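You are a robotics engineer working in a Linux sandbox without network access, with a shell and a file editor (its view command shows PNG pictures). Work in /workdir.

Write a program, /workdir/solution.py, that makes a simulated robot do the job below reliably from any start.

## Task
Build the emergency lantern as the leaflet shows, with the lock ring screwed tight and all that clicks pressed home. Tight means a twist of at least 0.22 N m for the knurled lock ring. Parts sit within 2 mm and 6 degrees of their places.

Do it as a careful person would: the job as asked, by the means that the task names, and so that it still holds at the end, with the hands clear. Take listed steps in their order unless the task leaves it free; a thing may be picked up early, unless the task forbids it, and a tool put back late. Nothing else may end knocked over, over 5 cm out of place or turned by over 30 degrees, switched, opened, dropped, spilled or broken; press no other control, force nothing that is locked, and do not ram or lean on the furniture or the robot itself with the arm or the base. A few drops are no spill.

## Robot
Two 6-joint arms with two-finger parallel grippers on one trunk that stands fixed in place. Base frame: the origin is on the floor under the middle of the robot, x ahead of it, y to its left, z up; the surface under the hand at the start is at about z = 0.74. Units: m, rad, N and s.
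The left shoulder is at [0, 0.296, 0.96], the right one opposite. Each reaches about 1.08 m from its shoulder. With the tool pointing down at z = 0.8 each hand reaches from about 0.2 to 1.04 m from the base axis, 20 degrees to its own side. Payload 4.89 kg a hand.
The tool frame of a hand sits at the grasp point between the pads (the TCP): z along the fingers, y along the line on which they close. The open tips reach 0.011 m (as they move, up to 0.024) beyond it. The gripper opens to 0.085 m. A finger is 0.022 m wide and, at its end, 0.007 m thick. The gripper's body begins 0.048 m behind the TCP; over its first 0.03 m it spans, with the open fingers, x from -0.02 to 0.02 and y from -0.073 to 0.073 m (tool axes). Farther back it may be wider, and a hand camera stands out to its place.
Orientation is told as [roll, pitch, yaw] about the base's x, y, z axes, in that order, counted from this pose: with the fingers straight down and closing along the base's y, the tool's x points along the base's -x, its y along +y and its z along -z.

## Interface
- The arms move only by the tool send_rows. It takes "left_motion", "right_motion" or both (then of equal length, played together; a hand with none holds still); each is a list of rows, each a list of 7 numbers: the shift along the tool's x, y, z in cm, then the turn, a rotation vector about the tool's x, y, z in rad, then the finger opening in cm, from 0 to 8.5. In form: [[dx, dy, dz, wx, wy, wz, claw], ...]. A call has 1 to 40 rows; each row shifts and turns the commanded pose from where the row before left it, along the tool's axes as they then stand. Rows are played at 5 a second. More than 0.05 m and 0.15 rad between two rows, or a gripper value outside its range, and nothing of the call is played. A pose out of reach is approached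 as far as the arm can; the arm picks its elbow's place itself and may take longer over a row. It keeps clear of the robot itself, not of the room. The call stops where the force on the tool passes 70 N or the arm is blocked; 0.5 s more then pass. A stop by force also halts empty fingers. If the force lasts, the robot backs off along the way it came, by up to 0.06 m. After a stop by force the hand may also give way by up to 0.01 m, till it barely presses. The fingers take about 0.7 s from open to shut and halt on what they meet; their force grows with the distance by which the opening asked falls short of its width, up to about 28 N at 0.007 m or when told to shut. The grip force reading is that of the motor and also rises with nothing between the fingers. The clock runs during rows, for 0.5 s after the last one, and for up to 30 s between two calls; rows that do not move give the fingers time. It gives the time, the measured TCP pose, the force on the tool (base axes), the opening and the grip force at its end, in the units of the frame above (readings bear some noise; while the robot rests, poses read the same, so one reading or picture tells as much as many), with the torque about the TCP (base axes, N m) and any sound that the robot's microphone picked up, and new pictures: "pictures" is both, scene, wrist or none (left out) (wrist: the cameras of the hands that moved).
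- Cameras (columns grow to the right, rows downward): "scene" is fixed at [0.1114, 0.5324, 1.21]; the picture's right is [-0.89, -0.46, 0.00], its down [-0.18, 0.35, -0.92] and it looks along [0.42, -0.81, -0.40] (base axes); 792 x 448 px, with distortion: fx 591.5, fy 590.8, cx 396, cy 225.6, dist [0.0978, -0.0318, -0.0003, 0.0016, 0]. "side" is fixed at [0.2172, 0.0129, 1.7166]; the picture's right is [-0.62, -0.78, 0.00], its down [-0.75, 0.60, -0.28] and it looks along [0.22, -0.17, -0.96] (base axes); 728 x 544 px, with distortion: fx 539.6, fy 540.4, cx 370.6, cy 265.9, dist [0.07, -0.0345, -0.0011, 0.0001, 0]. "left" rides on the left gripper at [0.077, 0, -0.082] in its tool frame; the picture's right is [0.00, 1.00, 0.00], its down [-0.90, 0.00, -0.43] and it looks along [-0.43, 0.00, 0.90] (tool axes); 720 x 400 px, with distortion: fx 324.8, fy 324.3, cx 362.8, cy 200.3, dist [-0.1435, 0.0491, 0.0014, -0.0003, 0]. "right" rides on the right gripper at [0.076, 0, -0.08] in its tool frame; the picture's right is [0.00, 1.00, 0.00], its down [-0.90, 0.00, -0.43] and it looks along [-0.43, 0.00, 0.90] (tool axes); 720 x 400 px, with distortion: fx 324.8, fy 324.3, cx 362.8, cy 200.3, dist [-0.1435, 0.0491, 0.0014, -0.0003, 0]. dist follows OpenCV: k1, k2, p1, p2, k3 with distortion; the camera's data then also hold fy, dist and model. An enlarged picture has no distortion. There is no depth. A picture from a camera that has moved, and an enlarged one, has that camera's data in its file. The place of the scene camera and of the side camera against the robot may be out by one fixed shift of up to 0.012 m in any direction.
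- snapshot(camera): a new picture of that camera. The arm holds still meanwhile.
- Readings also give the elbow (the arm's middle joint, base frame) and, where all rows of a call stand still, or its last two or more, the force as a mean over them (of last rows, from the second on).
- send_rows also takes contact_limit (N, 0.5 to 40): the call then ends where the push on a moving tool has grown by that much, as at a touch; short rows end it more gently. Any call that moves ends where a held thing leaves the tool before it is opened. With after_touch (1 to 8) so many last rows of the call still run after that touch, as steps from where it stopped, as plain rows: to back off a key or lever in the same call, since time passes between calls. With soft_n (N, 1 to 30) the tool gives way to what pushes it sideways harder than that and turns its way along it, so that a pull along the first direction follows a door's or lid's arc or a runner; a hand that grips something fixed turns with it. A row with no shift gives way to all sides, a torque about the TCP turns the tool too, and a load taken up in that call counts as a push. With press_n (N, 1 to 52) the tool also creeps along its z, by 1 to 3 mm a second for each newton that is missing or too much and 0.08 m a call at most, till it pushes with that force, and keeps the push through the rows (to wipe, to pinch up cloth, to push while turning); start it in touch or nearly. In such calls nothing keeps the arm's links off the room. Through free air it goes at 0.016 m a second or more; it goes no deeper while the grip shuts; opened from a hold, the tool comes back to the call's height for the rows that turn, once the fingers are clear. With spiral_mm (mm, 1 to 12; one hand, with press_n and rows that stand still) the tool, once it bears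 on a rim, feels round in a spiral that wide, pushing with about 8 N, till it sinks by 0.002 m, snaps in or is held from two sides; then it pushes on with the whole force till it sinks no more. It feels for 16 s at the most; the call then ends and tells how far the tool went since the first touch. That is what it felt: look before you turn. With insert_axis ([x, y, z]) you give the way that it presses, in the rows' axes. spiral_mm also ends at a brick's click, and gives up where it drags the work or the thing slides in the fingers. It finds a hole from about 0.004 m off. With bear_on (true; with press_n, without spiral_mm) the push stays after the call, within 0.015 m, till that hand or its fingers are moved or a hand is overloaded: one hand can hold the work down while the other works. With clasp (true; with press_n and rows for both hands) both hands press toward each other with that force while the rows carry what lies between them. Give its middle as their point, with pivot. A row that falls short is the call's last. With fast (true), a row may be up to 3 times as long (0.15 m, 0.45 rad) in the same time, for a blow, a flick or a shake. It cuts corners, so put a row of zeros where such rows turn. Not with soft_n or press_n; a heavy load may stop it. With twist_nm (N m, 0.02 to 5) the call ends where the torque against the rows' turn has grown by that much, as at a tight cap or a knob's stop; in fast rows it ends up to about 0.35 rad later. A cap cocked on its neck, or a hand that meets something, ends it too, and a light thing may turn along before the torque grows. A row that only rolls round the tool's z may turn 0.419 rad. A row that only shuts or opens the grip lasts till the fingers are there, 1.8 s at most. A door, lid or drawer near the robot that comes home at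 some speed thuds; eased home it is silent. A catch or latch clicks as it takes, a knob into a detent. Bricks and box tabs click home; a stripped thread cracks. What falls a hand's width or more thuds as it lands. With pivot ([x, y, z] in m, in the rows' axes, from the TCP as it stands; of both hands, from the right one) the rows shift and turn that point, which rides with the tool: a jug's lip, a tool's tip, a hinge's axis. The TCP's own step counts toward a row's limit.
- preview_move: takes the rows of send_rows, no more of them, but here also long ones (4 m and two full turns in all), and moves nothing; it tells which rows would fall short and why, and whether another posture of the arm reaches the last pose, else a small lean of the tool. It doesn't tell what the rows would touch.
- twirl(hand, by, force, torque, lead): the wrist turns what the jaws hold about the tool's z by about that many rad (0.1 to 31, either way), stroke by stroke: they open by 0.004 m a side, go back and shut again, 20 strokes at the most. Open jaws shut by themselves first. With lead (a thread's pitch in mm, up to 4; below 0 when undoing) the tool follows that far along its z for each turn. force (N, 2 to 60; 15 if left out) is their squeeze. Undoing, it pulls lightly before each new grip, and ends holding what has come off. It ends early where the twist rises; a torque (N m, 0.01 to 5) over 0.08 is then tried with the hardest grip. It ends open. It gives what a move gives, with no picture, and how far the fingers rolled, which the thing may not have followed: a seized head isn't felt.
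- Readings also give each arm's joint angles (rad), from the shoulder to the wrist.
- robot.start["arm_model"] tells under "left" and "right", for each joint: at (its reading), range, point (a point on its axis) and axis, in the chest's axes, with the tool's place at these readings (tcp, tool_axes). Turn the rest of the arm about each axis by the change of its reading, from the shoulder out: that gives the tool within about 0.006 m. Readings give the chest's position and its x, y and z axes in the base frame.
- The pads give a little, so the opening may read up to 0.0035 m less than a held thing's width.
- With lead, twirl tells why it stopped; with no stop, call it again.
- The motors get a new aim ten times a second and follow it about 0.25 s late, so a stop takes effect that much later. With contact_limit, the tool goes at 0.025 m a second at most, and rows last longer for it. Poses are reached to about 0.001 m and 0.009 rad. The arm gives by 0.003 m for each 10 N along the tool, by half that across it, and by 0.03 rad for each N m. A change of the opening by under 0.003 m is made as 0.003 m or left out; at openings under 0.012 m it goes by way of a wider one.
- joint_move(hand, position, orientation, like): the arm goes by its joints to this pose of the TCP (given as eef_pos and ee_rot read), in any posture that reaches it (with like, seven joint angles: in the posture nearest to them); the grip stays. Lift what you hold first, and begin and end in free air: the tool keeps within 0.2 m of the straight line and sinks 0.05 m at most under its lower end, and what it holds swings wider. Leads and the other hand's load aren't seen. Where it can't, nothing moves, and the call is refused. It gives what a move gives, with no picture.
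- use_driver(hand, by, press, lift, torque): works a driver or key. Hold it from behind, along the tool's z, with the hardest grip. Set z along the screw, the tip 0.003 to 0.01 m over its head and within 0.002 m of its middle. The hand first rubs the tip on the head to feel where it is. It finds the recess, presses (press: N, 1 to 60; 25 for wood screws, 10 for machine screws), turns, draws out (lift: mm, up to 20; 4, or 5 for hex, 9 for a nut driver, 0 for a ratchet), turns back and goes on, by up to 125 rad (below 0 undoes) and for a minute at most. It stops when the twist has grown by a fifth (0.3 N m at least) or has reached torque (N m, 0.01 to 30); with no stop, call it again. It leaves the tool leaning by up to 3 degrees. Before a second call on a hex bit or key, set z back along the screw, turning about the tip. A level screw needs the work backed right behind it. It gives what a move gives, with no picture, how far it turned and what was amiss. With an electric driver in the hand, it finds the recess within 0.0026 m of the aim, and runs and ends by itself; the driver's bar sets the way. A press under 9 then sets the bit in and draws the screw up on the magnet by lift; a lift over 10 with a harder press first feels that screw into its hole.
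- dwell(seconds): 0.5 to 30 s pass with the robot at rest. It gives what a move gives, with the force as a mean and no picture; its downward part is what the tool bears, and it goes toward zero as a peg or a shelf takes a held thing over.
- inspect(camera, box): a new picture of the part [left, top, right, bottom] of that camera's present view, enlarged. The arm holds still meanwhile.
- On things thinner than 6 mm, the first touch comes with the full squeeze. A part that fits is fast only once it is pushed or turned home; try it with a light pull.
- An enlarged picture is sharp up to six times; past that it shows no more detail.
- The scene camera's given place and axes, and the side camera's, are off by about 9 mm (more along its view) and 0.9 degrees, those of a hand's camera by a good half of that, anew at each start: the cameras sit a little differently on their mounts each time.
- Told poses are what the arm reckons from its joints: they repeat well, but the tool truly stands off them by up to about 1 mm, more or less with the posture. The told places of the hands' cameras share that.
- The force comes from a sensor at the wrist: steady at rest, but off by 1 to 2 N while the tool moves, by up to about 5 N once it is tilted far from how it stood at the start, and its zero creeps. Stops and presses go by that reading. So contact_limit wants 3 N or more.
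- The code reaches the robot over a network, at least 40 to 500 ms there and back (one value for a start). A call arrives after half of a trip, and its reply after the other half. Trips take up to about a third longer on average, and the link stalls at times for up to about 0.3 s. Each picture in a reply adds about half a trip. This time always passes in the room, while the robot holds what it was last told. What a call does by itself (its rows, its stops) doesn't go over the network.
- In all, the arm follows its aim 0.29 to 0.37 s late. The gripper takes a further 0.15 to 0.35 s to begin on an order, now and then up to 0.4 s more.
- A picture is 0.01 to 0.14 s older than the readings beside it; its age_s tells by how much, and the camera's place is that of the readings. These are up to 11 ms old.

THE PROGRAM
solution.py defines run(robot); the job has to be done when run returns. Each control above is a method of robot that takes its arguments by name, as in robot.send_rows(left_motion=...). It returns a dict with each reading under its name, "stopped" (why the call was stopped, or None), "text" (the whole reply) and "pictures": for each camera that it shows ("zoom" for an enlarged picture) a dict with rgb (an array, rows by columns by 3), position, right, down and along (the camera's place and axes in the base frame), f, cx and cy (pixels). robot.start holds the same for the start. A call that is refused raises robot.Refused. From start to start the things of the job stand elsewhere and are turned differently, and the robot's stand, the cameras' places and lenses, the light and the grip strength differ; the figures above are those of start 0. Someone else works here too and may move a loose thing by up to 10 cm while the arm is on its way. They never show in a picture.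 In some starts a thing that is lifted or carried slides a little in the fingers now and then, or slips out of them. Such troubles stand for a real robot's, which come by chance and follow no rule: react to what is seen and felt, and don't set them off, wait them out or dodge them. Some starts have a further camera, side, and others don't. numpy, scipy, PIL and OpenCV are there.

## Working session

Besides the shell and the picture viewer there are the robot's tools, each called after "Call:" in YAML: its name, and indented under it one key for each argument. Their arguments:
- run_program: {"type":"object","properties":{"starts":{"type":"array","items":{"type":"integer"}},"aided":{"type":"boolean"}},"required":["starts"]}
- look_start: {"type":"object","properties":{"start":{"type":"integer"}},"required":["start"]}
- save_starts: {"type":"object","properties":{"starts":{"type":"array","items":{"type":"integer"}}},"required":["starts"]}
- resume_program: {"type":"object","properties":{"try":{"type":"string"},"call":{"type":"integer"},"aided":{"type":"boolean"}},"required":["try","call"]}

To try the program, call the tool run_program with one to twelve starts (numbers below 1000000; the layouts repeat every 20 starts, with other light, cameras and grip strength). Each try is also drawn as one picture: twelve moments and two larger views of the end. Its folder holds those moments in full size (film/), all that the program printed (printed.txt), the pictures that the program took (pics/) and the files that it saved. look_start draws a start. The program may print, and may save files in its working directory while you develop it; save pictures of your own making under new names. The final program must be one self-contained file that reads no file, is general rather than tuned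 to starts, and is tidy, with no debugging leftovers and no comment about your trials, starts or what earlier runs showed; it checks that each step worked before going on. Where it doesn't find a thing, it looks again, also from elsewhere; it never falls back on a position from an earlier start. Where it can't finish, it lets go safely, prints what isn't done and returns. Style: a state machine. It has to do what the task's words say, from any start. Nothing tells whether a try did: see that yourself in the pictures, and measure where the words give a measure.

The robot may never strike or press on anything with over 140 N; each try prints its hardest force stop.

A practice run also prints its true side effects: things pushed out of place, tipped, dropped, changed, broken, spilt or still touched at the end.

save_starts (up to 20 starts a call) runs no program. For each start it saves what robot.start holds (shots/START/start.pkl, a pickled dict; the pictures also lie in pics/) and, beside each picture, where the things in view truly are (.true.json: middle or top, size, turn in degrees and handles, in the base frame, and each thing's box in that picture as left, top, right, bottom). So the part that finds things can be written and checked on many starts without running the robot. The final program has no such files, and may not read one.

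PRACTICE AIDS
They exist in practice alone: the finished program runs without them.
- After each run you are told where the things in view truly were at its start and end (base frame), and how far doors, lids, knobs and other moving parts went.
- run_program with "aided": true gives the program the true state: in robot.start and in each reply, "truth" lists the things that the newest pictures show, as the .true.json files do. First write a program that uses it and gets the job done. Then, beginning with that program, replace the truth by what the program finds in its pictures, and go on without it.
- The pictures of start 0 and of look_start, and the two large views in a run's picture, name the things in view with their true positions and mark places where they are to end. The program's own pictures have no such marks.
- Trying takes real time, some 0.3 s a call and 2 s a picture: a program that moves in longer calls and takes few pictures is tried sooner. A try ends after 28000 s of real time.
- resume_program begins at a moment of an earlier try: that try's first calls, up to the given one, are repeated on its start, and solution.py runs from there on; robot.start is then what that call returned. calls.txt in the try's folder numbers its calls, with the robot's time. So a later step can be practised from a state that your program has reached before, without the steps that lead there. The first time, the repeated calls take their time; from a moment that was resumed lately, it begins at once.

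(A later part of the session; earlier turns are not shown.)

```bash
cd /workdir; cat src/c_vision.py | head -420
```

```text
# ---------------------------------------------------------------- pictures

JOLTS = np.random.default_rng(0).normal(size=(12, 6))
ANY_TURNS = Rotation.from_quat(np.random.default_rng(0).normal(size=(1200, 4))).as_matrix()


def lookup(image, uv):
    """The image's values at pixel positions (..., 2)."""
    flat = np.asarray(uv, np.float32).reshape(-1, 2)
    padded = np.vstack([flat, np.zeros((256 - len(flat) % 256, 2), np.float32)]).reshape(-1, 256, 2)
    values = cv2.remap(image, padded, None, cv2.INTER_LINEAR, borderMode=cv2.BORDER_REPLICATE)
    return values.reshape(-1, *image.shape[2:])[:len(flat)].reshape(uv.shape[:-1] + image.shape[2:])


def ramp(x, start, end):
    return np.clip((x - start) / (end - start), 0, 1)


def tone_share(tone, colours):
    """How well colours (logarithmic, with the table's grey as zero) agree with a tone."""
    red, green, blue = np.moveaxis(colours, -1, 0)
    light, warm, yellowish = colours.max(-1), red - green, green - blue
    plain = ramp(abs(warm), 0.3, 0.18) * ramp(abs(yellowish), 0.5, 0.3)
    return {
        'green': lambda: ramp(warm, -0.08, -0.25) * ramp(yellowish, 0.05, 0.2),
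        'blue': lambda: ramp(yellowish, -0.1, -0.22),
        'red': lambda: ramp(warm, 0.16, 0.28) * ramp(warm - yellowish, -0.12, 0.02),
        'orange': lambda: ramp(warm, 0.2, 0.33) * ramp(yellowish - warm, -0.15, 0.02),
        'yellow': lambda: ramp(yellowish - abs(warm), 0.2, 0.42) * ramp(warm, 0.4, 0.28) * ramp(warm, -0.2, -0.08),
        'wood': lambda: ramp(yellowish, 0.08, 0.16) * ramp(warm, 0.03, 0.07) * ramp(warm, 0.3, 0.22) * ramp(light, -0.9, -0.6),
        'dark': lambda: ramp(light, -0.3, -0.65) * np.maximum(plain, ramp(light, -1.1, -1.4)),
        'metal': lambda: ramp(light, -0.85, -0.5) * ramp(warm, 0.3, 0.2),
        'label': lambda: ramp(light, -0.9, -0.6) * ramp(yellowish, -0.2, -0.08),
        'grey': lambda: ramp(light, -1.1, -0.7) * ramp(abs(yellowish), 0.3, 0.15) * plain,
        'white': lambda: ramp(light, -0.6, -0.3) * ramp(abs(yellowish), 0.26, 0.14) * plain,
        None: lambda: ramp(light, -1.1, -0.7) * ramp(abs(warm), 0.35, 0.25),
    }[tone]()


class View:
    """A picture of a hand camera, with the hand's pose at the time and what it held."""

    def __init__(self, rgb, f, centre, tool, width, camera, held=()):
        self.rgb, self.f, self.centre, self.tool, self.camera = rgb, f, np.array(centre), tool, camera
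        self.pose = tool @ camera.mount
        self.from_room = inverse(self.pose)
        self.hand = [(gripper_mesh(round(width / MM)), tool), *held]
        self.size = np.array(rgb.shape[1::-1])
        self.maps = {}

    @property
    def range(self):
        """How far off the table is in the middle of the picture."""
        ray = self.pose[:3, :3] @ np.r_[(self.size / 2 - self.centre) / self.f, 1]
        return (self.pose[2, 3] - TABLE) / max(-ray[2], 0.3)

    def pixels(self, points):
        return points[..., :2] / np.maximum(points[..., 2:], 1e-3) * self.f + self.centre

    def project(self, points):
        return self.pixels(apply(self.from_room, points))

    def scale(self, point):
        """Pixels a metre at that point."""
        return self.f / max(self.from_room[2, :3] @ point + self.from_room[2, 3], 0.02)

    def inside(self, uv, margin=0):
        return ((uv > margin) & (uv < self.size - 1 - margin)).all(-1)

    def shows(self, point, radius):
        return self.inside(self.project(point), -radius * self.scale(point))

    def colours(self, blur):
        if blur not in self.maps:
            smooth = cv2.GaussianBlur(self.rgb.astype(np.float32), (0, 0), blur)
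            self.maps[blur] = np.log((smooth + 12) / np.float32(self.camera.grey + 12))
        return self.maps[blur]

    def clear_of(self, things):
        """A map that is 1 where none of the things shows."""
        mask = np.ones(self.rgb.shape[:2], np.uint8)
        for corners in np.clip(self.pixels(self.faces(things)), -1e4, 1e4).round().astype(np.int32):
            cv2.fillConvexPoly(mask, corners, 0)
        mask[[0, -1]] = mask[:, [0, -1]] = 0
        return cv2.erode(mask, np.ones((7, 7), np.uint8)).astype(np.float32)

    def faces(self, things):
        """The triangles of the things that face the camera, in its frame."""
        found = [np.zeros((0, 3, 3))]
        for mesh, T in things:
            relative = self.from_room @ T
            corners = apply(relative, mesh.points)[mesh.triangles[mesh.fronts(inverse(relative)[:3, 3])[mesh.triangle_face]]]
            found.append(corners[corners[..., 2].min(1) > 0.01])
        return np.concatenate(found)

    def depths(self, uv, faces):
        """How far ahead the nearest of the faces is at each pixel position."""
        result = np.full(len(uv), np.inf)
        if not len(uv):
            return result
        uv, corners = np.float32(uv), np.float32(self.pixels(faces))
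        low, high = corners.min(1), corners.max(1)
        near = np.flatnonzero(((high > uv.min(0)) & (low < uv.max(0))).all(1))
        (u, v), (left, top), (right, bottom) = uv.T[..., None], low[near].T.copy(), high[near].T.copy()
        i, j = np.nonzero((u > left) & (u < right) & (v > top) & (v < bottom))
        spokes = corners[near[j]] - uv[i, None]
        a, b = spokes[:, [1, 2, 0]], spokes[:, [2, 0, 1]]
        shares = a[..., 0] * b[..., 1] - a[..., 1] * b[..., 0]
        area = shares.sum(1)
        within = (shares * area[:, None] >= 0).all(1) & (abs(area) > 1e-3)
        np.minimum.at(result, i[within], area[within] / (shares[within] / faces[near[j[within]], :, 2]).sum(1))
        return result

    def hidden(self, points, faces, margin=0.4 * MM):
        """Which of the points, in the camera's frame, lie behind one of the faces."""
        return self.depths(self.pixels(points), faces) < points[:, 2] - margin

    def creases(self):
        """A map of the edges in the picture: vectors at twice the edge's angle, of length up to 1 on its crest."""
        smooth = cv2.GaussianBlur(np.float32(self.rgb), (0, 0), 1.5)
        du, dv = (cv2.Sobel(smooth, -1, *order, scale=1 / 8) for order in ((1, 0), (0, 1)))
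        uu, vv, uv = ((a * b).mean(2) for a, b in ((du, du), (dv, dv), (du, dv)))
        return np.dstack([uu - vv, 2 * uv]) / (cv2.dilate(uu + vv, np.ones((5, 5), np.uint8)) + 1.5 ** 2)[..., None]

    def nearness(self, reach):
        """Eight maps, one for each direction, of how near such an edge is, less what is usual thereabouts."""
        if ('near', reach) not in self.maps:
            creases = self.creases()
            maps = [np.float32(ramp(cv2.distanceTransform(np.uint8(creases @ way < 0.72), cv2.DIST_L2, 3), reach, 0)) for way in circle(1, n=8)]
            self.maps['near', reach] = np.array([near - 0.5 * cv2.blur(near, (4 * reach + 1,) * 2) for near in maps])
        return self.maps['near', reach]


class Edges:
    """Points along those edges of a shape that a view shows."""

    def __init__(self, view, mesh, T, blockers=(), most=400):
        self.view = view
        relative = view.from_room @ T
        corners = apply(relative, mesh.points)
        fronts = mesh.fronts(inverse(relative)[:3, 3])[mesh.sides]
        drawn = (fronts[:, 0] != fronts[:, 1]) | (mesh.sharp & fronts[:, 0])
        ends = corners[mesh.edges[drawn]]
        spans = view.pixels(ends[:, 1]) - view.pixels(ends[:, 0])
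        total = np.cumsum(norm(spans))
        self.spacing = max(4, total[-1] / most)
        at = np.arange(min(self.spacing, total[-1]) / 2, total[-1], self.spacing)
        k = np.searchsorted(total, at)
        points = ends[k, 1] + (ends[k, 0] - ends[k, 1]) * ((total[k] - at) / norm(spans[k]))[:, None]
        normals = unit(spans[k]) @ [[0, -1], [1, 0]]
        aside = np.column_stack([normals, 0 * at]) * points[:, 2:] / view.f
        own, others = view.faces([(mesh, T)]), view.faces(blockers)
        seen = view.inside(view.pixels(points), 4)
        for offset, faces in ((4, others), (-4, others), (0, own)):
            seen[seen] = ~view.hidden((points + offset * aside)[seen], faces)
        ahead, behind = (view.hidden(9 * (points + offset * aside)[seen], own) for offset in (1.5, -1.5))
        self.points = apply(inverse(relative), points[seen])
        self.normals = np.where((ahead & ~behind)[:, None], -normals[seen], normals[seen])
        self.outline = ahead != behind
        self.tone = mesh.tones[0]
        self.toned = self.outline & np.array([tone == self.tone for tone in mesh.tones])[mesh.owner[mesh.sides[drawn, 0][k][seen]]]

    def spill(self, T, pixels):
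        """For each point of the outline, how much the shape's tone still shows just outside it."""
        outside = self.view.project(apply(T, self.points)) + pixels * self.normals
        return self.outline * tone_share(self.tone, lookup(self.view.colours(0.7), outside))

    def match(self, T, reach):
        """For each point, how many pixels off the likeliest step in colour lies, and how clear it is."""
        step = max(1., reach / 10)
        image = self.view.colours(round(max(0.7, 0.6 * step) * 2 + 0.6) / 2 - 0.3)
        offsets = np.arange(-np.ceil(reach / step) - 2, np.ceil(reach / step) + 2.5) * step
        lines = self.view.project(apply(T, self.points))[:, None] + self.normals[:, None] * offsets[:, None]
        along = 1.5 * step * self.normals[:, None, ::-1] * [-1, 1]
        colours = lookup(image, np.stack([lines - along, lines, lines + along])).mean(0)
        change = norm(colours[:, 2:] - colours[:, :-2])
        before, here, after = change[:, :-2], change[:, 1:-1], change[:, 2:]
        peak = (here >= before) & (here > after)
        offsets = offsets[2:-2] + step / 2 * (before - after) / np.where(peak, before - 2 * here + after - 1e-9, -np.inf)
        clarity = peak * here ** 2 / (here ** 2 + 0.12 ** 2)
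        tones = tone_share(self.tone, colours)
        tones = np.where(self.toned[:, None], 0.5 + 0.5 * tones[:, :-4] - 0.3 * tones[:, 4:], 1)
        best = np.argmax(tones * clarity * np.sqrt(np.minimum(here, 1)) * np.exp(-0.5 * (offsets / (0.6 * reach)) ** 2), 1)
        return offsets[np.arange(len(best)), best], clarity[np.arange(len(best)), best]


def fit(mesh, T, views, frame, slack, reaches, blockers=lambda view: (), expected=None):
    """Moves a shape until its edges lie on those in the pictures.

    slack says how far it may be off the expected pose, along and about the axes of frame;
    reaches say how far off an edge is looked for, round by round.
    """
    expected = T if expected is None else expected
    change, stiffness = twist(inverse(frame) @ T @ inverse(expected) @ frame), 1 / np.square(slack)
    for reach in reaches:
        sets = [edges for edges in (Edges(view, mesh, T, blockers(view)) for view in views) if len(edges.points) > 8]
        for _ in range(3):
            matrix, pull = np.diag(stiffness), -stiffness * change
            for edges in sets:
                view, points = edges.view, apply(T, edges.points)
                scale, seen = view.scale(points.mean(0)), apply(view.from_room, points)
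                pixels = max(reach * scale, 2.)
                offsets, clarity = edges.match(T, pixels)
                weights = clarity * np.maximum(0, 1 - (offsets / pixels) ** 2) ** 2 * np.where(edges.outline, 1, 0.6)
                weights *= min(1, 150 / len(points)) / (0.5 * pixels) ** 2
                slope = np.column_stack([edges.normals, -(edges.normals * seen[:, :2]).sum(1) / seen[:, 2]])
                slope = (slope * view.f / seen[:, 2:]) @ view.pose[:3, :3].T @ frame[:3, :3]
                rows = np.column_stack([slope, np.cross(apply(inverse(frame), points) - change[:3], slope)])
                # Blur makes an outline look wider or narrower; that swell is left free.
                swell = (weights * edges.outline) @ np.column_stack([rows, offsets, edges.outline])
                share = swell[:6] / (swell[7] + 1 / (0.5 + 0.05 * MM * scale) ** 2)
                matrix += rows.T @ (rows * weights[:, None]) - np.outer(share, swell[:6])
                pull += rows.T @ (weights * offsets) - share * swell[6]
            change = change + np.linalg.solve(matrix, pull)
            T = frame @ pose(change[:3], turn(change[3:])) @ inverse(frame) @ expected
    return T


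def edge_support(mesh, T, views, blockers=lambda view: (), tolerance=0.6 * MM, telling=0):
    """The shares of a shape's outline and of its inner edges that the pictures bear out, then the lengths of the two."""
    sums = np.zeros((2, 2))
    for view in views:
        edges = Edges(view, mesh, T, blockers(view))
        if len(edges.points):
            scale = view.scale(apply(T, mesh.middle))
            pixels = max(tolerance * scale, 1.3)
            offsets, clarity = edges.match(T, 1.5 * pixels)
            found = clarity * np.exp(-0.5 * (offsets / pixels) ** 2) - telling * edges.spill(T, 3 * pixels)
            sums += np.array([[found[chosen].sum(), chosen.sum()] for chosen in (edges.outline, ~edges.outline)]) * edges.spacing / scale
    return *(sums[:, 0] / np.maximum(sums[:, 1], 1e-6)), *sums[:, 1]


def tone_support(mesh, T, views, blockers):
    """How well the pictures show the tones that the shape should show; each tone counts."""
    points, faces = mesh.spots
    sums = {}
    for view in views:
        relative = view.from_room @ T
        seen = apply(relative, points)
        slant = (unit(inverse(relative)[:3, 3] - points) * mesh.normals[faces]).sum(1)
        shown = (slant > 0.15) & view.inside(view.pixels(seen), 2)
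        shown[shown] = ~view.hidden(seen[shown], view.faces([(mesh, T), *blockers(view)]), 0.03 * MM)
        for tone in set(mesh.tones) - {None}:
            chosen = shown & np.array([tone == other for other in mesh.tones])[mesh.owner[faces]]
            shares = tone_share(tone, lookup(view.colours(0.7), view.pixels(seen[chosen])))
            sums[tone] = sums.get(tone, 0) + np.array([shares @ slant[chosen], slant[chosen].sum()])
    if not sums:
        return 0.9
    good, total = np.array(list(sums.values())).T
    return np.sqrt(total) @ (good / (total + 1e-9)) / (np.sqrt(total).sum() + 1e-9)


class Imprint:
    """The edges that a part shows to the camera of the hand that holds it, to tell later whether it has slid."""

    def __init__(self, view, thing, blockers):
        creases = view.creases()
        strength = norm(creases)
        crest = (strength > 0.55) & (strength > 0.97 * cv2.dilate(strength, np.ones((3, 3), np.uint8)))
        uv = np.argwhere(crest & (view.clear_of([thing]) == 0))[:, ::-1]
        uv = uv[::len(uv) // 600 + 1]
        around = np.array([[0, 0], [1, 0], [-1, 0], [0, 1], [0, -1]])
        own, others = (np.min([view.depths(uv + reach * step, faces) for step in around], 0)
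                       for faces, reach in ((view.faces([thing]), 2.5), (view.faces(blockers), 7)))
        kept = np.flatnonzero(own < others)
        # A slide shows at the edges that run across the picture, so those come first.
        across = unit(lookup(creases, uv[kept]))[:, 0] < 0.4
        kept = np.r_[kept[across][::across.sum() // 150 + 1], kept[~across][::(~across).sum() // (10 + min(across.sum(), 150) // 3) + 1]]
        rays = np.column_stack([(uv[kept] - view.centre) / view.f, np.ones(len(kept))])
        self.points, self.creases = apply(view.camera.mount, rays * own[kept, None]), unit(lookup(creases, uv[kept]))
        self.down = -view.tool[2, :3]

    def follow(self, view, others):
        """How the part has slid along the pads and turned between them since the last look, or None if it has not."""
        eye = inverse(view.camera.mount)
        shown = ~view.hidden(apply(eye, self.points), view.faces(others))
        down, self.down = unit((self.down - view.tool[2, :3]) * [1, 0, 1]), -view.tool[2, :3]
        if shown.sum() < max(12, 0.6 * len(shown)):
            return None
        creases, points, middle = view.creases(), self.points[shown], self.points.mean(0)

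        def best_of(shifts, angles):
            """One picture tells little along the line of sight, so a short slide under the part's own weight is preferred."""
            found, along = [], shifts @ down
            doubt = (0.008 * np.maximum(along, -3 * along) + 0.025 * norm(shifts - along[:, None] * down)) / MM
            for angle in angles:
                turned = pose(middle, turn([0, angle, 0])) @ pose(-middle)
                uv = view.pixels(np.float32(apply(eye @ turned, points)) + np.float32(shifts @ eye[:3, :3].T)[:, None])
                scores = (lookup(creases, uv) * self.creases[shown]).sum(2).mean(1)
                k = np.argmax(scores - doubt)
                found.append((scores[k] - doubt[k] - 0.7 * abs(angle), scores[k], shifts[k], angle, shifted(turned, shifts[k])))
            return max(found, key=first)[1:]

        grid, steps = np.mgrid[-30:31, :1, -30:31].reshape(3, -1).T, np.arange(-10, 11)
        unmoved = best_of(grid[abs(grid).max(1) < 3] * 0.06 * MM, [0])[0]
        _, shift, angle, _ = best_of(grid * 0.3 * MM, steps * 0.025)
        score, _, _, move = best_of(shift + grid[abs(grid).max(1) < 12] * 0.1 * MM, angle + steps * 0.004)
        pixels = norm(view.pixels(apply(eye @ move, points)) - view.pixels(apply(eye, points))).mean()
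        note('imprint', f'{unmoved:.2f} {score:.2f} {pixels:.1f}px {((apply(move, middle) - middle) / MM).round(1)} {np.degrees(twist(move)[4]):.1f}')
        if score < max(0.25, unmoved + 0.12) or pixels < 2.5:
            return None
        self.points = apply(move, self.points)
        return move


class Camera:
    """Where a hand camera truly sits, and what the table's grey looks like to it."""

    def __init__(self):
        self.mount = pose([0.0768, 0, -0.081], turn([0, -0.4467, 0]) @ turn([0, 0, np.pi / 2]))
        self.grey = np.full(3, 160.)

    def balance(self, rgb):
        """Takes the grey from the bright, least warm part of a picture of the table."""
        colours = np.log(cv2.resize(rgb, None, fx=0.2, fy=0.2, interpolation=cv2.INTER_AREA).reshape(-1, 3) + 12.)
        colours = colours[colours.min(1) > np.percentile(colours.min(1), 45)]
        cool = colours[:, 2] - colours[:, 0]
        low, high = np.percentile(cool, [60, 95])
        self.grey = 0.9 * np.exp(np.median(colours[(cool >= low) & (cool <= high)], 0)) - 12

    def calibrate(self, views):
        """Corrects the mount with pictures of the wide open finger pads; returns how well they fit."""
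        pads, tool, frame = Mesh(pads_shape()), views[0].tool, views[0].pose
        shifts = np.mgrid[-16:17, -16:17, -26:27:2].reshape(3, -1).T * MM
        scores = np.zeros((len(shifts), 4))
        for view in views:
            edges = Edges(view, pads, tool, most=300)
            tip = edges.points[:, 2] > tip_of(WIDE_OPEN) - 3 * MM
            free = edges.outline & (tip | (abs(edges.points[:, 1]) < 44 * MM) & (edges.points[:, 2] > -20 * MM))
            points, groups = edges.points[free], np.eye(4)[(2 * tip + (edges.points[:, 1] > 0))[free]]
            uv, out = view.pixels(apply(inverse(frame) @ tool, points) + shifts[:, None]), 7 * edges.normals[free]
            light = view.colours(4).max(2)
            scores += np.clip(lookup(light, uv + out) - lookup(light, uv - out), -0.5, 0.7) @ (groups / (groups.sum(0) + 1))
        scores = scores.min(1) + scores.mean(1)
        support, found = 0, tool
        slack, reaches = np.repeat([0.01, 0.012], 3), np.array([1.6, 0.9, 0.5, 0.3]) * MM
        for depth in np.arange(-24, 25, 4) * MM:
            shift = shifts[np.argmax(np.where(abs(shifts[:, 2] - depth) < 2.1 * MM, scores, -np.inf))]
            trial = fit(pads, pose(frame[:3, :3] @ shift) @ tool, views, frame, slack, reaches, expected=tool)
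            support, found = max((support, found), (edge_support(pads, trial, views, tolerance=0.25 * MM)[0], trial), key=first)
        for jolt in JOLTS:
            trial = fit(pads, found @ pose(0.5 * MM * jolt[:3], turn(0.012 * jolt[3:])), views, frame, slack, reaches[1:], expected=tool)
            support, found = max((support, found), (edge_support(pads, trial, views, tolerance=0.25 * MM)[0], trial), key=first)
        self.mount = inverse(found) @ frame
        return support


# ---------------------------------------------------------------- finding parts

class Search:
    """Looks for one part in a set of views, among things whose places are known."""

    def __init__(self, part, views, others, coarseness=1):
        self.part, self.views, self.others = part, views, others
        self.grid = coarseness * np.clip(0.06 * part.mesh.radius, 2.4 * MM, 8 * MM)

    def blockers(self, view):
        return [thing for thing in view.hand + self.others if thing[0] is not self.part.mesh]

    @cached_property
    def layers(self):
        """For each view: its colours with the part's tone as a fourth channel, and where nothing known is in the way."""
        found = []
        for view in self.views:
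            blur = float(np.clip(round(view.f / view.range * self.grid * 0.7) / 2, 1, 5))
            colours = view.colours(blur)
            found.append((view, np.dstack([colours, tone_share(self.part.tone, colours)]), view.clear_of(self.blockers(view))))
        return found

    def outline_scores(self, R, centres, layers):
        """How well the part's outline shows with its middle at each of the centres, which lie close together."""
        good, total = np.zeros(len(centres)), np.full(len(centres), 12.)
        middle = centres.mean(0)
        for view, layer, clear in layers:
            hull = cv2.convexHull(view.project(self.part.hull @ R.T + middle).astype(np.float32))[:, 0]
            spans = np.vstack([hull[1:], hull[:1]]) - hull
            ends = np.cumsum(norm(spans))
            at = np.arange(0.5, 30, dtype=np.float32) / 30 * ends[-1]
            k = np.searchsorted(ends, at)
            along = unit(spans[k])
            shifts = np.float32(view.project(centres) - view.project(middle))
            points = (hull[k] + spans[k] - along * (ends[k] - at)[:, None]).ravel() + np.tile(shifts, 30)
            out = np.float32(along[:, ::-1] * [1, -1] * 0.7 * self.grid * view.scale(middle)).ravel()
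            inner, outer, seen = (cv2.remap(image, uv.reshape(-1, 30, 2), None, cv2.INTER_NEAREST)
                                  for image, uv in ((layer, points - out), (layer, points + out), (clear, points)))
            change = cv2.transform(np.square(inner - outer), np.array([[1., 1, 1, 0]]))
            good += (seen * change / (change + 0.04) * (0.15 + 0.85 * inner[..., 3]) * (1 - self.part.telling * outer[..., 3])).sum(1)
            total += seen.sum(1)
        return good / total

    def edge_scores(self, R, centres, layers):
        """The same by all of its edges and their directions alone, for a part that is as grey as the table."""
        good, total = np.zeros(len(centres)), np.full(len(centres), 30.)
        middle = centres.mean(0)
        T = pose(middle, R) @ pose(-self.part.middle)
        for view, _, clear in layers:
            edges = Edges(view, self.part.mesh, T, most=130)
            uv = view.project(apply(T, edges.points)) + (view.project(centres) - view.project(middle))[:, None]
            u, v = np.clip(uv + 0.5, 0, view.size - 1).astype(int).T
            ways = np.round(np.arctan2(*edges.normals.T[::-1]) * 8 / np.pi).astype(int)[:, None] % 8
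            seen = clear[v, u] * np.where(edges.outline, 1.5, 0.7)[:, None]
            good += (seen * view.nearness(int(1.3 * self.grid * view.f / view.range))[ways, v, u]).sum(0)
            total += seen.sum(0)
        return 1.5 * good / total

    def scores(self, *arguments):
        return (self.outline_scores if self.part.telling else self.edge_scores)(*arguments)

    def layers_at(self, point):
        return [entry for entry in self.layers if entry[0].shows(point, 0.5 * self.part.mesh.radius)]

    def likely_cells(self, cells):
        """Those of a grid of places where the part's tone shows in most views."""
        present = np.zeros(cells.shape[:2], np.float32)
        for height in self.part.size[2] * np.array([0.15, 0.5, 0.95]):
            sums = np.zeros((2, *present.shape))
            for view, layer, clear in self.layers:
                uv = view.project(cells + height * UP)
                sums += lookup(clear, uv) * np.array([lookup(layer, uv)[..., 3], np.ones(present.shape)])
            present = np.maximum(present, sums[0] / (sums[1] + 0.3))
```

```bash
cd /workdir; sed -n '420,560p' src/c_vision.py; cat src/d_arm.py
```

```text
            present = np.maximum(present, sums[0] / (sums[1] + 0.3))
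        gap = int(norm(self.part.mesh.cloud()[:, :2]).min() / self.grid) + 2
        return cv2.dilate(np.uint8(present > 0.55 - self.part.telling / 4), np.ones((2 * gap + 1, 2 * gap + 1), np.uint8)) > 0

    def guesses(self, low, high, ground, rests, count):
        """The best (score, rotation, middle) of the part lying level anywhere in an area."""
        x, y = np.meshgrid(np.arange(low[0], high[0], self.grid), np.arange(low[1], high[1], self.grid))
        cells = np.dstack([x, y, np.full(x.shape, ground)])
        cells = cells[self.likely_cells(cells)]
        tiles = (cells[:, :2] - low[:2]) // (25 * self.grid) @ [1, 100]
        found = []
        for tile in np.unique(tiles):
            layers = self.layers_at(cells[tiles == tile].mean(0) + self.part.middle)
            for R in self.part.level_turns(rests):
                centres = cells[tiles == tile] + self.part.height_lying(R) * UP
                scores = self.scores(R, centres, layers)
                found.append((scores.max(), R, centres[np.argmax(scores)]))
        kept = []
        for guess in sorted(found, key=first, reverse=True):
            near = [other for other in kept if norm(other[2] - guess[2]) < 0.6 * self.part.mesh.radius]
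            if len(kept) < count and len(near) < 3 and all(np.trace(other[1].T @ guess[1]) < 2.8 for other in near):
                kept.append(guess)
        return kept

    def nudged(self, guess):
        """Improves a guess by leaning, turning and shifting it in small steps."""
        shifts = np.mgrid[-2:3, -2:3, -1:2].reshape(3, -1).T * 1.5 * MM
        step = min(0.12, 4 * MM / self.part.mesh.radius)
        layers = self.layers_at(guess[2])
        for _ in range(4):
            _, R, middle = before = guess
            for change in np.vstack([np.zeros(3), np.eye(3), -np.eye(3)]) * step:
                scores = self.scores(turn(change) @ R, middle + shifts, layers)
                guess = max(guess, (scores.max() - 0.002, turn(change) @ R, middle + shifts[np.argmax(scores)]), key=first)
            if guess is before:
                break
        return guess

    def judged(self, T):
        """(score, T): how well the pictures bear out the part at T."""
        mesh, views = self.part.mesh, self.showing(T)
        outline, inner, length, _ = edge_support(mesh, T, views, self.blockers, telling=self.part.telling)
        lowest = apply(T, mesh.points)[:, 2].min()
        likely = ramp(length, 0, 5 * mesh.radius) * ramp(lowest, TABLE - 15 * MM, TABLE - 3 * MM)
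        likely *= 1 if self.part.rest_of(T) in self.part.rests else 0.92
        return likely * (0.6 * outline + 0.4 * inner) * (0.1 + 0.9 * tone_support(mesh, T, views, self.blockers)), T

    def outline(self, T):
        return edge_support(self.part.mesh, T, self.views, self.blockers)[0]

    def showing(self, T):
        return [view for view in self.views if view.shows(apply(T, self.part.middle), 0.6 * self.part.mesh.radius)]

    def fitted(self, T, reaches=(2.5, 1.3, 0.7), slack=np.repeat([4 * MM, 0.1], 3)):
        frame = pose(apply(T, self.part.middle))
        return self.judged(fit(self.part.mesh, T, self.showing(T), frame, slack, np.array(reaches) * MM, self.blockers))

    def turned_right(self, T, rests=tuple(SIDES), bias=0.03):
        """(score, T) for the likeliest of the ways round that look alike from afar; the way that T is round has a bias."""
        trials, ranks = [self.fitted(T @ alike) for alike in self.part.lookalikes if self.part.rest_of(T @ alike) in rests], []
        for score, trial in trials:
            outline, inner, length, more = edge_support(self.part.mesh, trial, self.showing(trial), self.blockers, 0.35 * MM)
            ranks.append(score + outline + (inner - 0.35) * more / (length + MM) + bias * self.part.same_way(T, trial, 0.5))
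        return trials[np.argmax(ranks)] if trials else (0, T)

    def levelled(self, T):
        """The part lying level on the table or on a board, about where T has it."""
        middle = apply(T, self.part.middle)
        return [self.part.placed(np.r_[middle[:2], height], self.part.level(T)) for height in (TABLE, BOARD_TOP)]

    def polished(self, best):
        """Fits again from poses close by, as a fit can catch on the wrong one of two parallel edges."""
        part, angle = self.part, min(0.12, 2.5 * MM / self.part.mesh.radius)
        for jolt in JOLTS[:8]:
            T = best[1] @ pose(part.middle + MM * jolt[:3], turn(angle * jolt[3:])) @ pose(-part.middle)
            best = max(best, self.fitted(T, (1.8, 1, 0.6)), key=first)
        score, T = self.turned_right(best[1])
        best = best if part.same_way(T, best[1], 0.5) and score < best[0] else (score, T)
        level = [self.fitted(T, (2, 1, 0.6), [4 * MM, 4 * MM, 2 * MM, 0.003, 0.003, 0.08]) for T in self.levelled(best[1])]
        return max([best] + [(score + 0.025, T) for score, T in level], key=first)

    def refined(self, guesses, rests, most):
        """Fits the part to some of the guesses; gives (score, T) for each, the best first."""
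        part, found, tried = self.part, [(0, None)], []
        for score, R, middle, (_, unturned, unmoved) in sorted(((*self.nudged(guess), guess) for guess in guesses), key=first, reverse=True):
            starts = [pose(at, turned) @ pose(-part.middle) for at, turned in ((middle, R), (unmoved, unturned))]
            if len(tried) == most or score < 0.7 * found[0][0] or any(part.alike(starts[0], T) for T in tried):
                continue
            tried.append(starts[0])
            score, T = max((self.fitted(T, (3, 1.5)) for T in starts), key=first)
            if score > 0.45 * found[0][0]:
                score, T = self.turned_right(T, rests)
            found = sorted(found + [(score * (0.5 if part.overlaps(T, self.others) else 1), T)], key=first, reverse=True)
        return found

    def within(self, low, high, rests, ground=TABLE + 4 * MM):
        """The sightings (score, T) of the part lying about level in an area, the best first."""
        return self.refined(self.guesses(low, high, ground, rests, 12), rests, 7)

    def around(self, point):
        """The best (score, T) close to a point, with the part lying or leaning any way."""
        part, coarse = self.part, Search(self.part, self.views, self.others, 1.8 if self.part.telling else 1.2)
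        cells, layers = point + np.mgrid[-4:5, -4:5, -4:5].reshape(3, -1).T * coarse.grid, coarse.layers_at(point)
        guesses, kept = [], []
        for R in [*part.level_turns(tuple(SIDES)), *ANY_TURNS[:400 if part.ways == ROUND else None]]:
            scores = coarse.scores(R, cells, layers) * ramp(cells[:, 2] - part.height_lying(R), TABLE - 8 * MM, TABLE)
            guesses.append((scores.max(), R, cells[np.argmax(scores)]))
        for guess in sorted(guesses, key=first, reverse=True):
            if len(kept) < 20 and not any(part.same_way(guess[1], other[1], 0.25) for other in kept):
                kept.append(guess)
        return self.refined([(0, *coarse.nudged(guess)[1:]) for guess in kept], tuple(SIDES), 8)[0]


def boards_in(views):
    """The poses of the two wooden parts boards, the right one first, or None."""
    step = 5 * MM
    x, y = np.mgrid[0.2:1.2:step, -0.8:0.6:step]
    cells = np.dstack([x, y, np.full(x.shape, BOARD_TOP)])
    wood = np.max([lookup(tone_share('wood', view.colours(1.5)), view.project(cells)) * view.inside(view.project(cells))
                   for view in views], 0).astype(np.float32)
    yaws, scores = np.arange(-0.5, 0.51, 0.025), []
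    for yaw in yaws:
        beyond = (abs(np.moveaxis(np.mgrid[-42:43, -42:43], 0, -1) * step @ turn(yaw * UP)[:2, :2]) - BOARD.size[:2] / 2).max(-1)
        kernel = np.select([beyond < 0, beyond < 0.025], [1, -1]) / (beyond < 0).sum()
        scores.append(cv2.filter2D(wood, -1, kernel, borderType=cv2.BORDER_CONSTANT))
    scores, boards = np.array(scores), []
    while len(boards) < 2 and scores.max() > 0.4:
        k, i, j = np.unravel_index(np.argmax(scores), scores.shape)
        boards.append(pose([x[i, j], y[i, j], TABLE], turn(yaws[k] * UP)))
        scores[:, norm(cells - cells[i, j]) < 0.25] = 0
    return sorted(boards, key=lambda T: T[1, 3]) if len(boards) == 2 else None


# ---------------------------------------------------------------- arms

class Link:
    """The connection to the robot; it keeps the newest reply."""

    def __init__(self, robot):
        self.robot, self.reply = robot, robot.start
        self.latched = False  # whether a catch has been heard to take, and none to let go since

    def call(self, control, **arguments):
        try:
            self.reply = {**self.reply, **getattr(self.robot, control)(**arguments)}
        except self.robot.Refused as refusal:
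            raise Trouble(f'{control} was refused: {refusal}') from refusal
        for sound in re.findall('snap|click|pop', ' '.join(re.findall('^heard.*', self.reply['text'], re.M))):
            self.latched = sound != 'pop'
        return self.reply


class Arm:
    UPPER, FORE, OFFSET, WRIST, HAND = 0.425, 0.392, 0.134, 0.1, 0.242

    def __init__(self, link, name):
        start = link.robot.start
        model = start['arm_model'][name]
        self.link, self.name, self.side = link, name, 1 if name == 'left' else -1
        self.base = np.add(start['chest position'], model['point'][0])
        self.rest = hand_down(self.base + [0.25, 0, 0.17])  # where the hand waits while the other one works
        self.limits = np.delete(np.array(model['range']), 2, 0)
        self.limits[2, 0], self.limits[4] = 0.15, (0.3, np.pi - 0.3)  # not with the elbow or the wrist stretched out
        self.lens = start['pictures'][name]
        self.camera = Camera()
        self.opening, self.aimed = WIDE_OPEN, self.tool
        self.part, self.grip = None, None  # what the hand holds, and the tool's pose in its frame
        self.span, self.imprint = 0, None  # the opening, and how the part looked, when it was taken

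    def reading(self, key):
        return np.array(self.link.reply[f'{self.name}_{key}'])

    @property
    def tool(self):
        return pose(self.reading('eef_pos'), Rotation.from_euler('xyz', self.reading('ee_rot')).as_matrix() @ TOOL_DOWN)

    @property
    def width(self):
        return float(self.reading('width'))

    @property
    def carried(self):
        return self.tool @ inverse(self.grip)

    @property
    def slipped(self):
        """Whether the fingers have shut further than what they held would let them."""
        return self.part is not None and self.width < min(0.5 * self.span, self.span - 0.6 * MM)

    @property
    def load(self):
        """Points on what the hand holds, in the tool's frame."""
        return apply(inverse(self.grip), self.part.mesh.cloud(8 * MM)) if self.part else np.zeros((0, 3))

    def posture(self, tools):
        """For tool poses (..., 4, 4): the joint angles, how far they are from their limits, and points along the links."""
        x, z = tools[..., :3, 0], tools[..., :3, 2]
        centre = tools[..., :3, 3] - self.HAND * z
        out = centre - self.base
        radius = np.maximum(norm(out[..., :2]), 1.01 * self.OFFSET)
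        heading = np.arctan2(out[..., 1], out[..., 0]) + self.side * np.arcsin(self.OFFSET / radius)
        ahead = np.stack([np.cos(heading), np.sin(heading), 0 * heading], -1)
        left = np.cross(UP, ahead)
        wrist_axis = unit(np.cross(z, left))
        wrist = centre - self.WRIST * wrist_axis
        reach, height = ((wrist - self.base) * ahead).sum(-1), wrist[..., 2] - self.base[2]
        elbow = np.arccos(np.clip((reach ** 2 + height ** 2 - self.UPPER ** 2 - self.FORE ** 2)
                                  / (2 * self.UPPER * self.FORE), -1, 1))
        shoulder = np.arctan2(reach, height) - np.arctan2(self.FORE * np.sin(elbow), self.UPPER + self.FORE * np.cos(elbow))
        pitch = shoulder + elbow + np.arctan2(wrist_axis[..., 2], (wrist_axis * ahead).sum(-1))
        bend = np.arccos(np.clip(-self.side * (z * left).sum(-1), -1, 1))
        roll = self.side * np.arctan2((np.cross(wrist_axis, x) * z).sum(-1), -(wrist_axis * x).sum(-1))
        angles = np.stack([-self.side * heading, shoulder, elbow, pitch, bend, roll], -1)
        spare = np.minimum(angles - self.limits[:, 0], self.limits[:, 1] - angles).min(-1)
        outward = self.side * left
        joint = self.base + self.UPPER * (np.sin(shoulder)[..., None] * ahead + np.cos(shoulder)[..., None] * UP)
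        housing = wrist + self.OFFSET * outward
        links = [joint + 0.015 * outward, (joint + housing) / 2, housing + 0.015 * outward, (housing + wrist) / 2,
                 wrist - 0.012 * wrist_axis, (wrist + centre) / 2, centre - 0.012 * z, centre + 0.06 * z]
        return angles, spare, np.stack(links, -2)

    def line(self, start, goal, step=0.045, angle=0.14):
        """Poses from start (left out) to goal, turning the way round that the last joint allows."""
        (lean_a, yaw_a), (lean_b, yaw_b) = (lean_and_yaw(T[:3, :3] @ TOOL_DOWN) for T in (start, goal))
        change = np.diff(self.posture(np.array([start, goal]))[0], axis=0)[0]
        by_joints = self.side * (change[5] - change[0])
        yaw = by_joints + wrapped(yaw_b - yaw_a - by_joints)
        shift = goal[:3, 3] - start[:3, 3]
        count = int(np.ceil(max(norm(shift) / step, (norm(lean_b - lean_a) + abs(yaw)) / angle, 1e-6)))
        shares = (np.r_[0.5:count, count] if count > 2 else np.arange(1, count + 1)) / count
        return [pose(start[:3, 3] + s * shift, turn(lean_a + s * (lean_b - lean_a)) @ turn([0, 0, yaw_a + s * yaw]) @ TOOL_DOWN)
                for s in shares]

    def send(self, rows, **options):
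        """Plays rows of (shift, turn) with the present opening; returns why they were stopped, if they were."""
        for row in rows:
            self.aimed = self.aimed @ pose(row[:3], turn(row[3:]))
        rows = [[*(100 * float(v) for v in row[:3]), *map(float, row[3:]), 100 * self.opening] for row in rows]
        for k in range(0, len(rows), 40):
            if self.link.call('send_rows', **{f'{self.name}_motion': rows[k:k + 40]}, **options)['stopped']:
                break
        # The arm lands within a step of its resolution from the aim; only a larger miss is taken in full.
        miss = twist(inverse(self.aimed) @ self.tool)
        miss *= np.repeat([1 if norm(part) > step else 0.25 for part, step in ((miss[:3], MM), (miss[3:], 0.009))], 3)
        self.aimed = self.aimed @ pose(miss[:3], turn(miss[3:]))
        if self.slipped:
            raise Missing(self.part)
        return self.link.reply['stopped']

    def follow(self, poses, **options):
        steps = [twist(inverse(a) @ b) for a, b in zip([self.aimed] + poses, poses)]
        return self.send(steps + [np.zeros(6)] * 2, **options)

    def glide(self, *goals, step=0.045):
        """Moves through free air along straight lines."""
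        poses = []
        for goal in goals:
            poses += self.line(poses[-1] if poses else self.aimed, goal, step)
        stopped = self.follow(poses)
        if stopped:
            raise Trouble(stopped)

    def aim(self, goal):
        """Goes slowly to a pose close by, and makes up for a miss."""
        for _ in range(3):
            self.glide(goal, step=0.015)
            distance, angle = apart(self.tool, goal)
            if distance < 0.75 * MM and angle < 0.008:
                break

    def feel(self, goal, limit, step=2 * MM):
        """Moves straight toward a pose until the push has grown by limit; returns whether it did."""
        return bool(self.follow(self.line(self.aimed, goal, step), contact_limit=limit))

    def set_opening(self, opening):
        self.opening = float(np.clip(opening, 0, WIDE_OPEN))
        return self.send([np.zeros(6)] * 2)

    def preview(self, tool):
        """The camera's whole view as it would be with the hand at that pose, for its geometry only."""
        lens, held = self.lens, [(self.part.mesh, tool @ inverse(self.grip))]
        return View(lens['rgb'], lens['f'], (lens['cx'], lens['cy']), tool, self.width, self.camera, held)

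    def picture(self, centre=None, size=None, box=None):
        """An enlarged picture about `size` high round a point, or of a box of the plain picture."""
        lens = self.lens
        if box is None:
            point = apply(inverse(self.tool @ self.camera.mount), centre)
            depth = max(point[2], 0.05)
            middle = cv2.projectPoints(np.array([[*point[:2], depth]]), np.zeros(3), np.zeros(3),
                                       np.array([[lens['f'], 0, lens['cx']], [0, lens['f'], lens['cy']], [0, 0, 1]]),
                                       np.array(lens['dist']))[0].ravel()
            whole = np.array(lens['rgb'].shape[1::-1])
            half = whole / 2 * np.clip(size * lens['f'] / depth / whole[1], 1 / 6, 1)
            middle = np.clip(middle, half, whole - half)
            box = [*(middle - half), *(middle + half)]
        for _ in range(3):
            before = self.tool
            shot = self.link.call('inspect', camera=self.name, box=[int(round(v)) for v in box])['pictures']['zoom']
            distance, angle = apart(before, self.tool)
            if distance < 0.25 * MM and angle < 0.0021:
                break
        held = [(self.part.mesh, self.carried)] if self.part else []
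        return View(shot['rgb'], shot['f'], (shot['cx'], shot['cy']), self.tool, self.width, self.camera, held)
```

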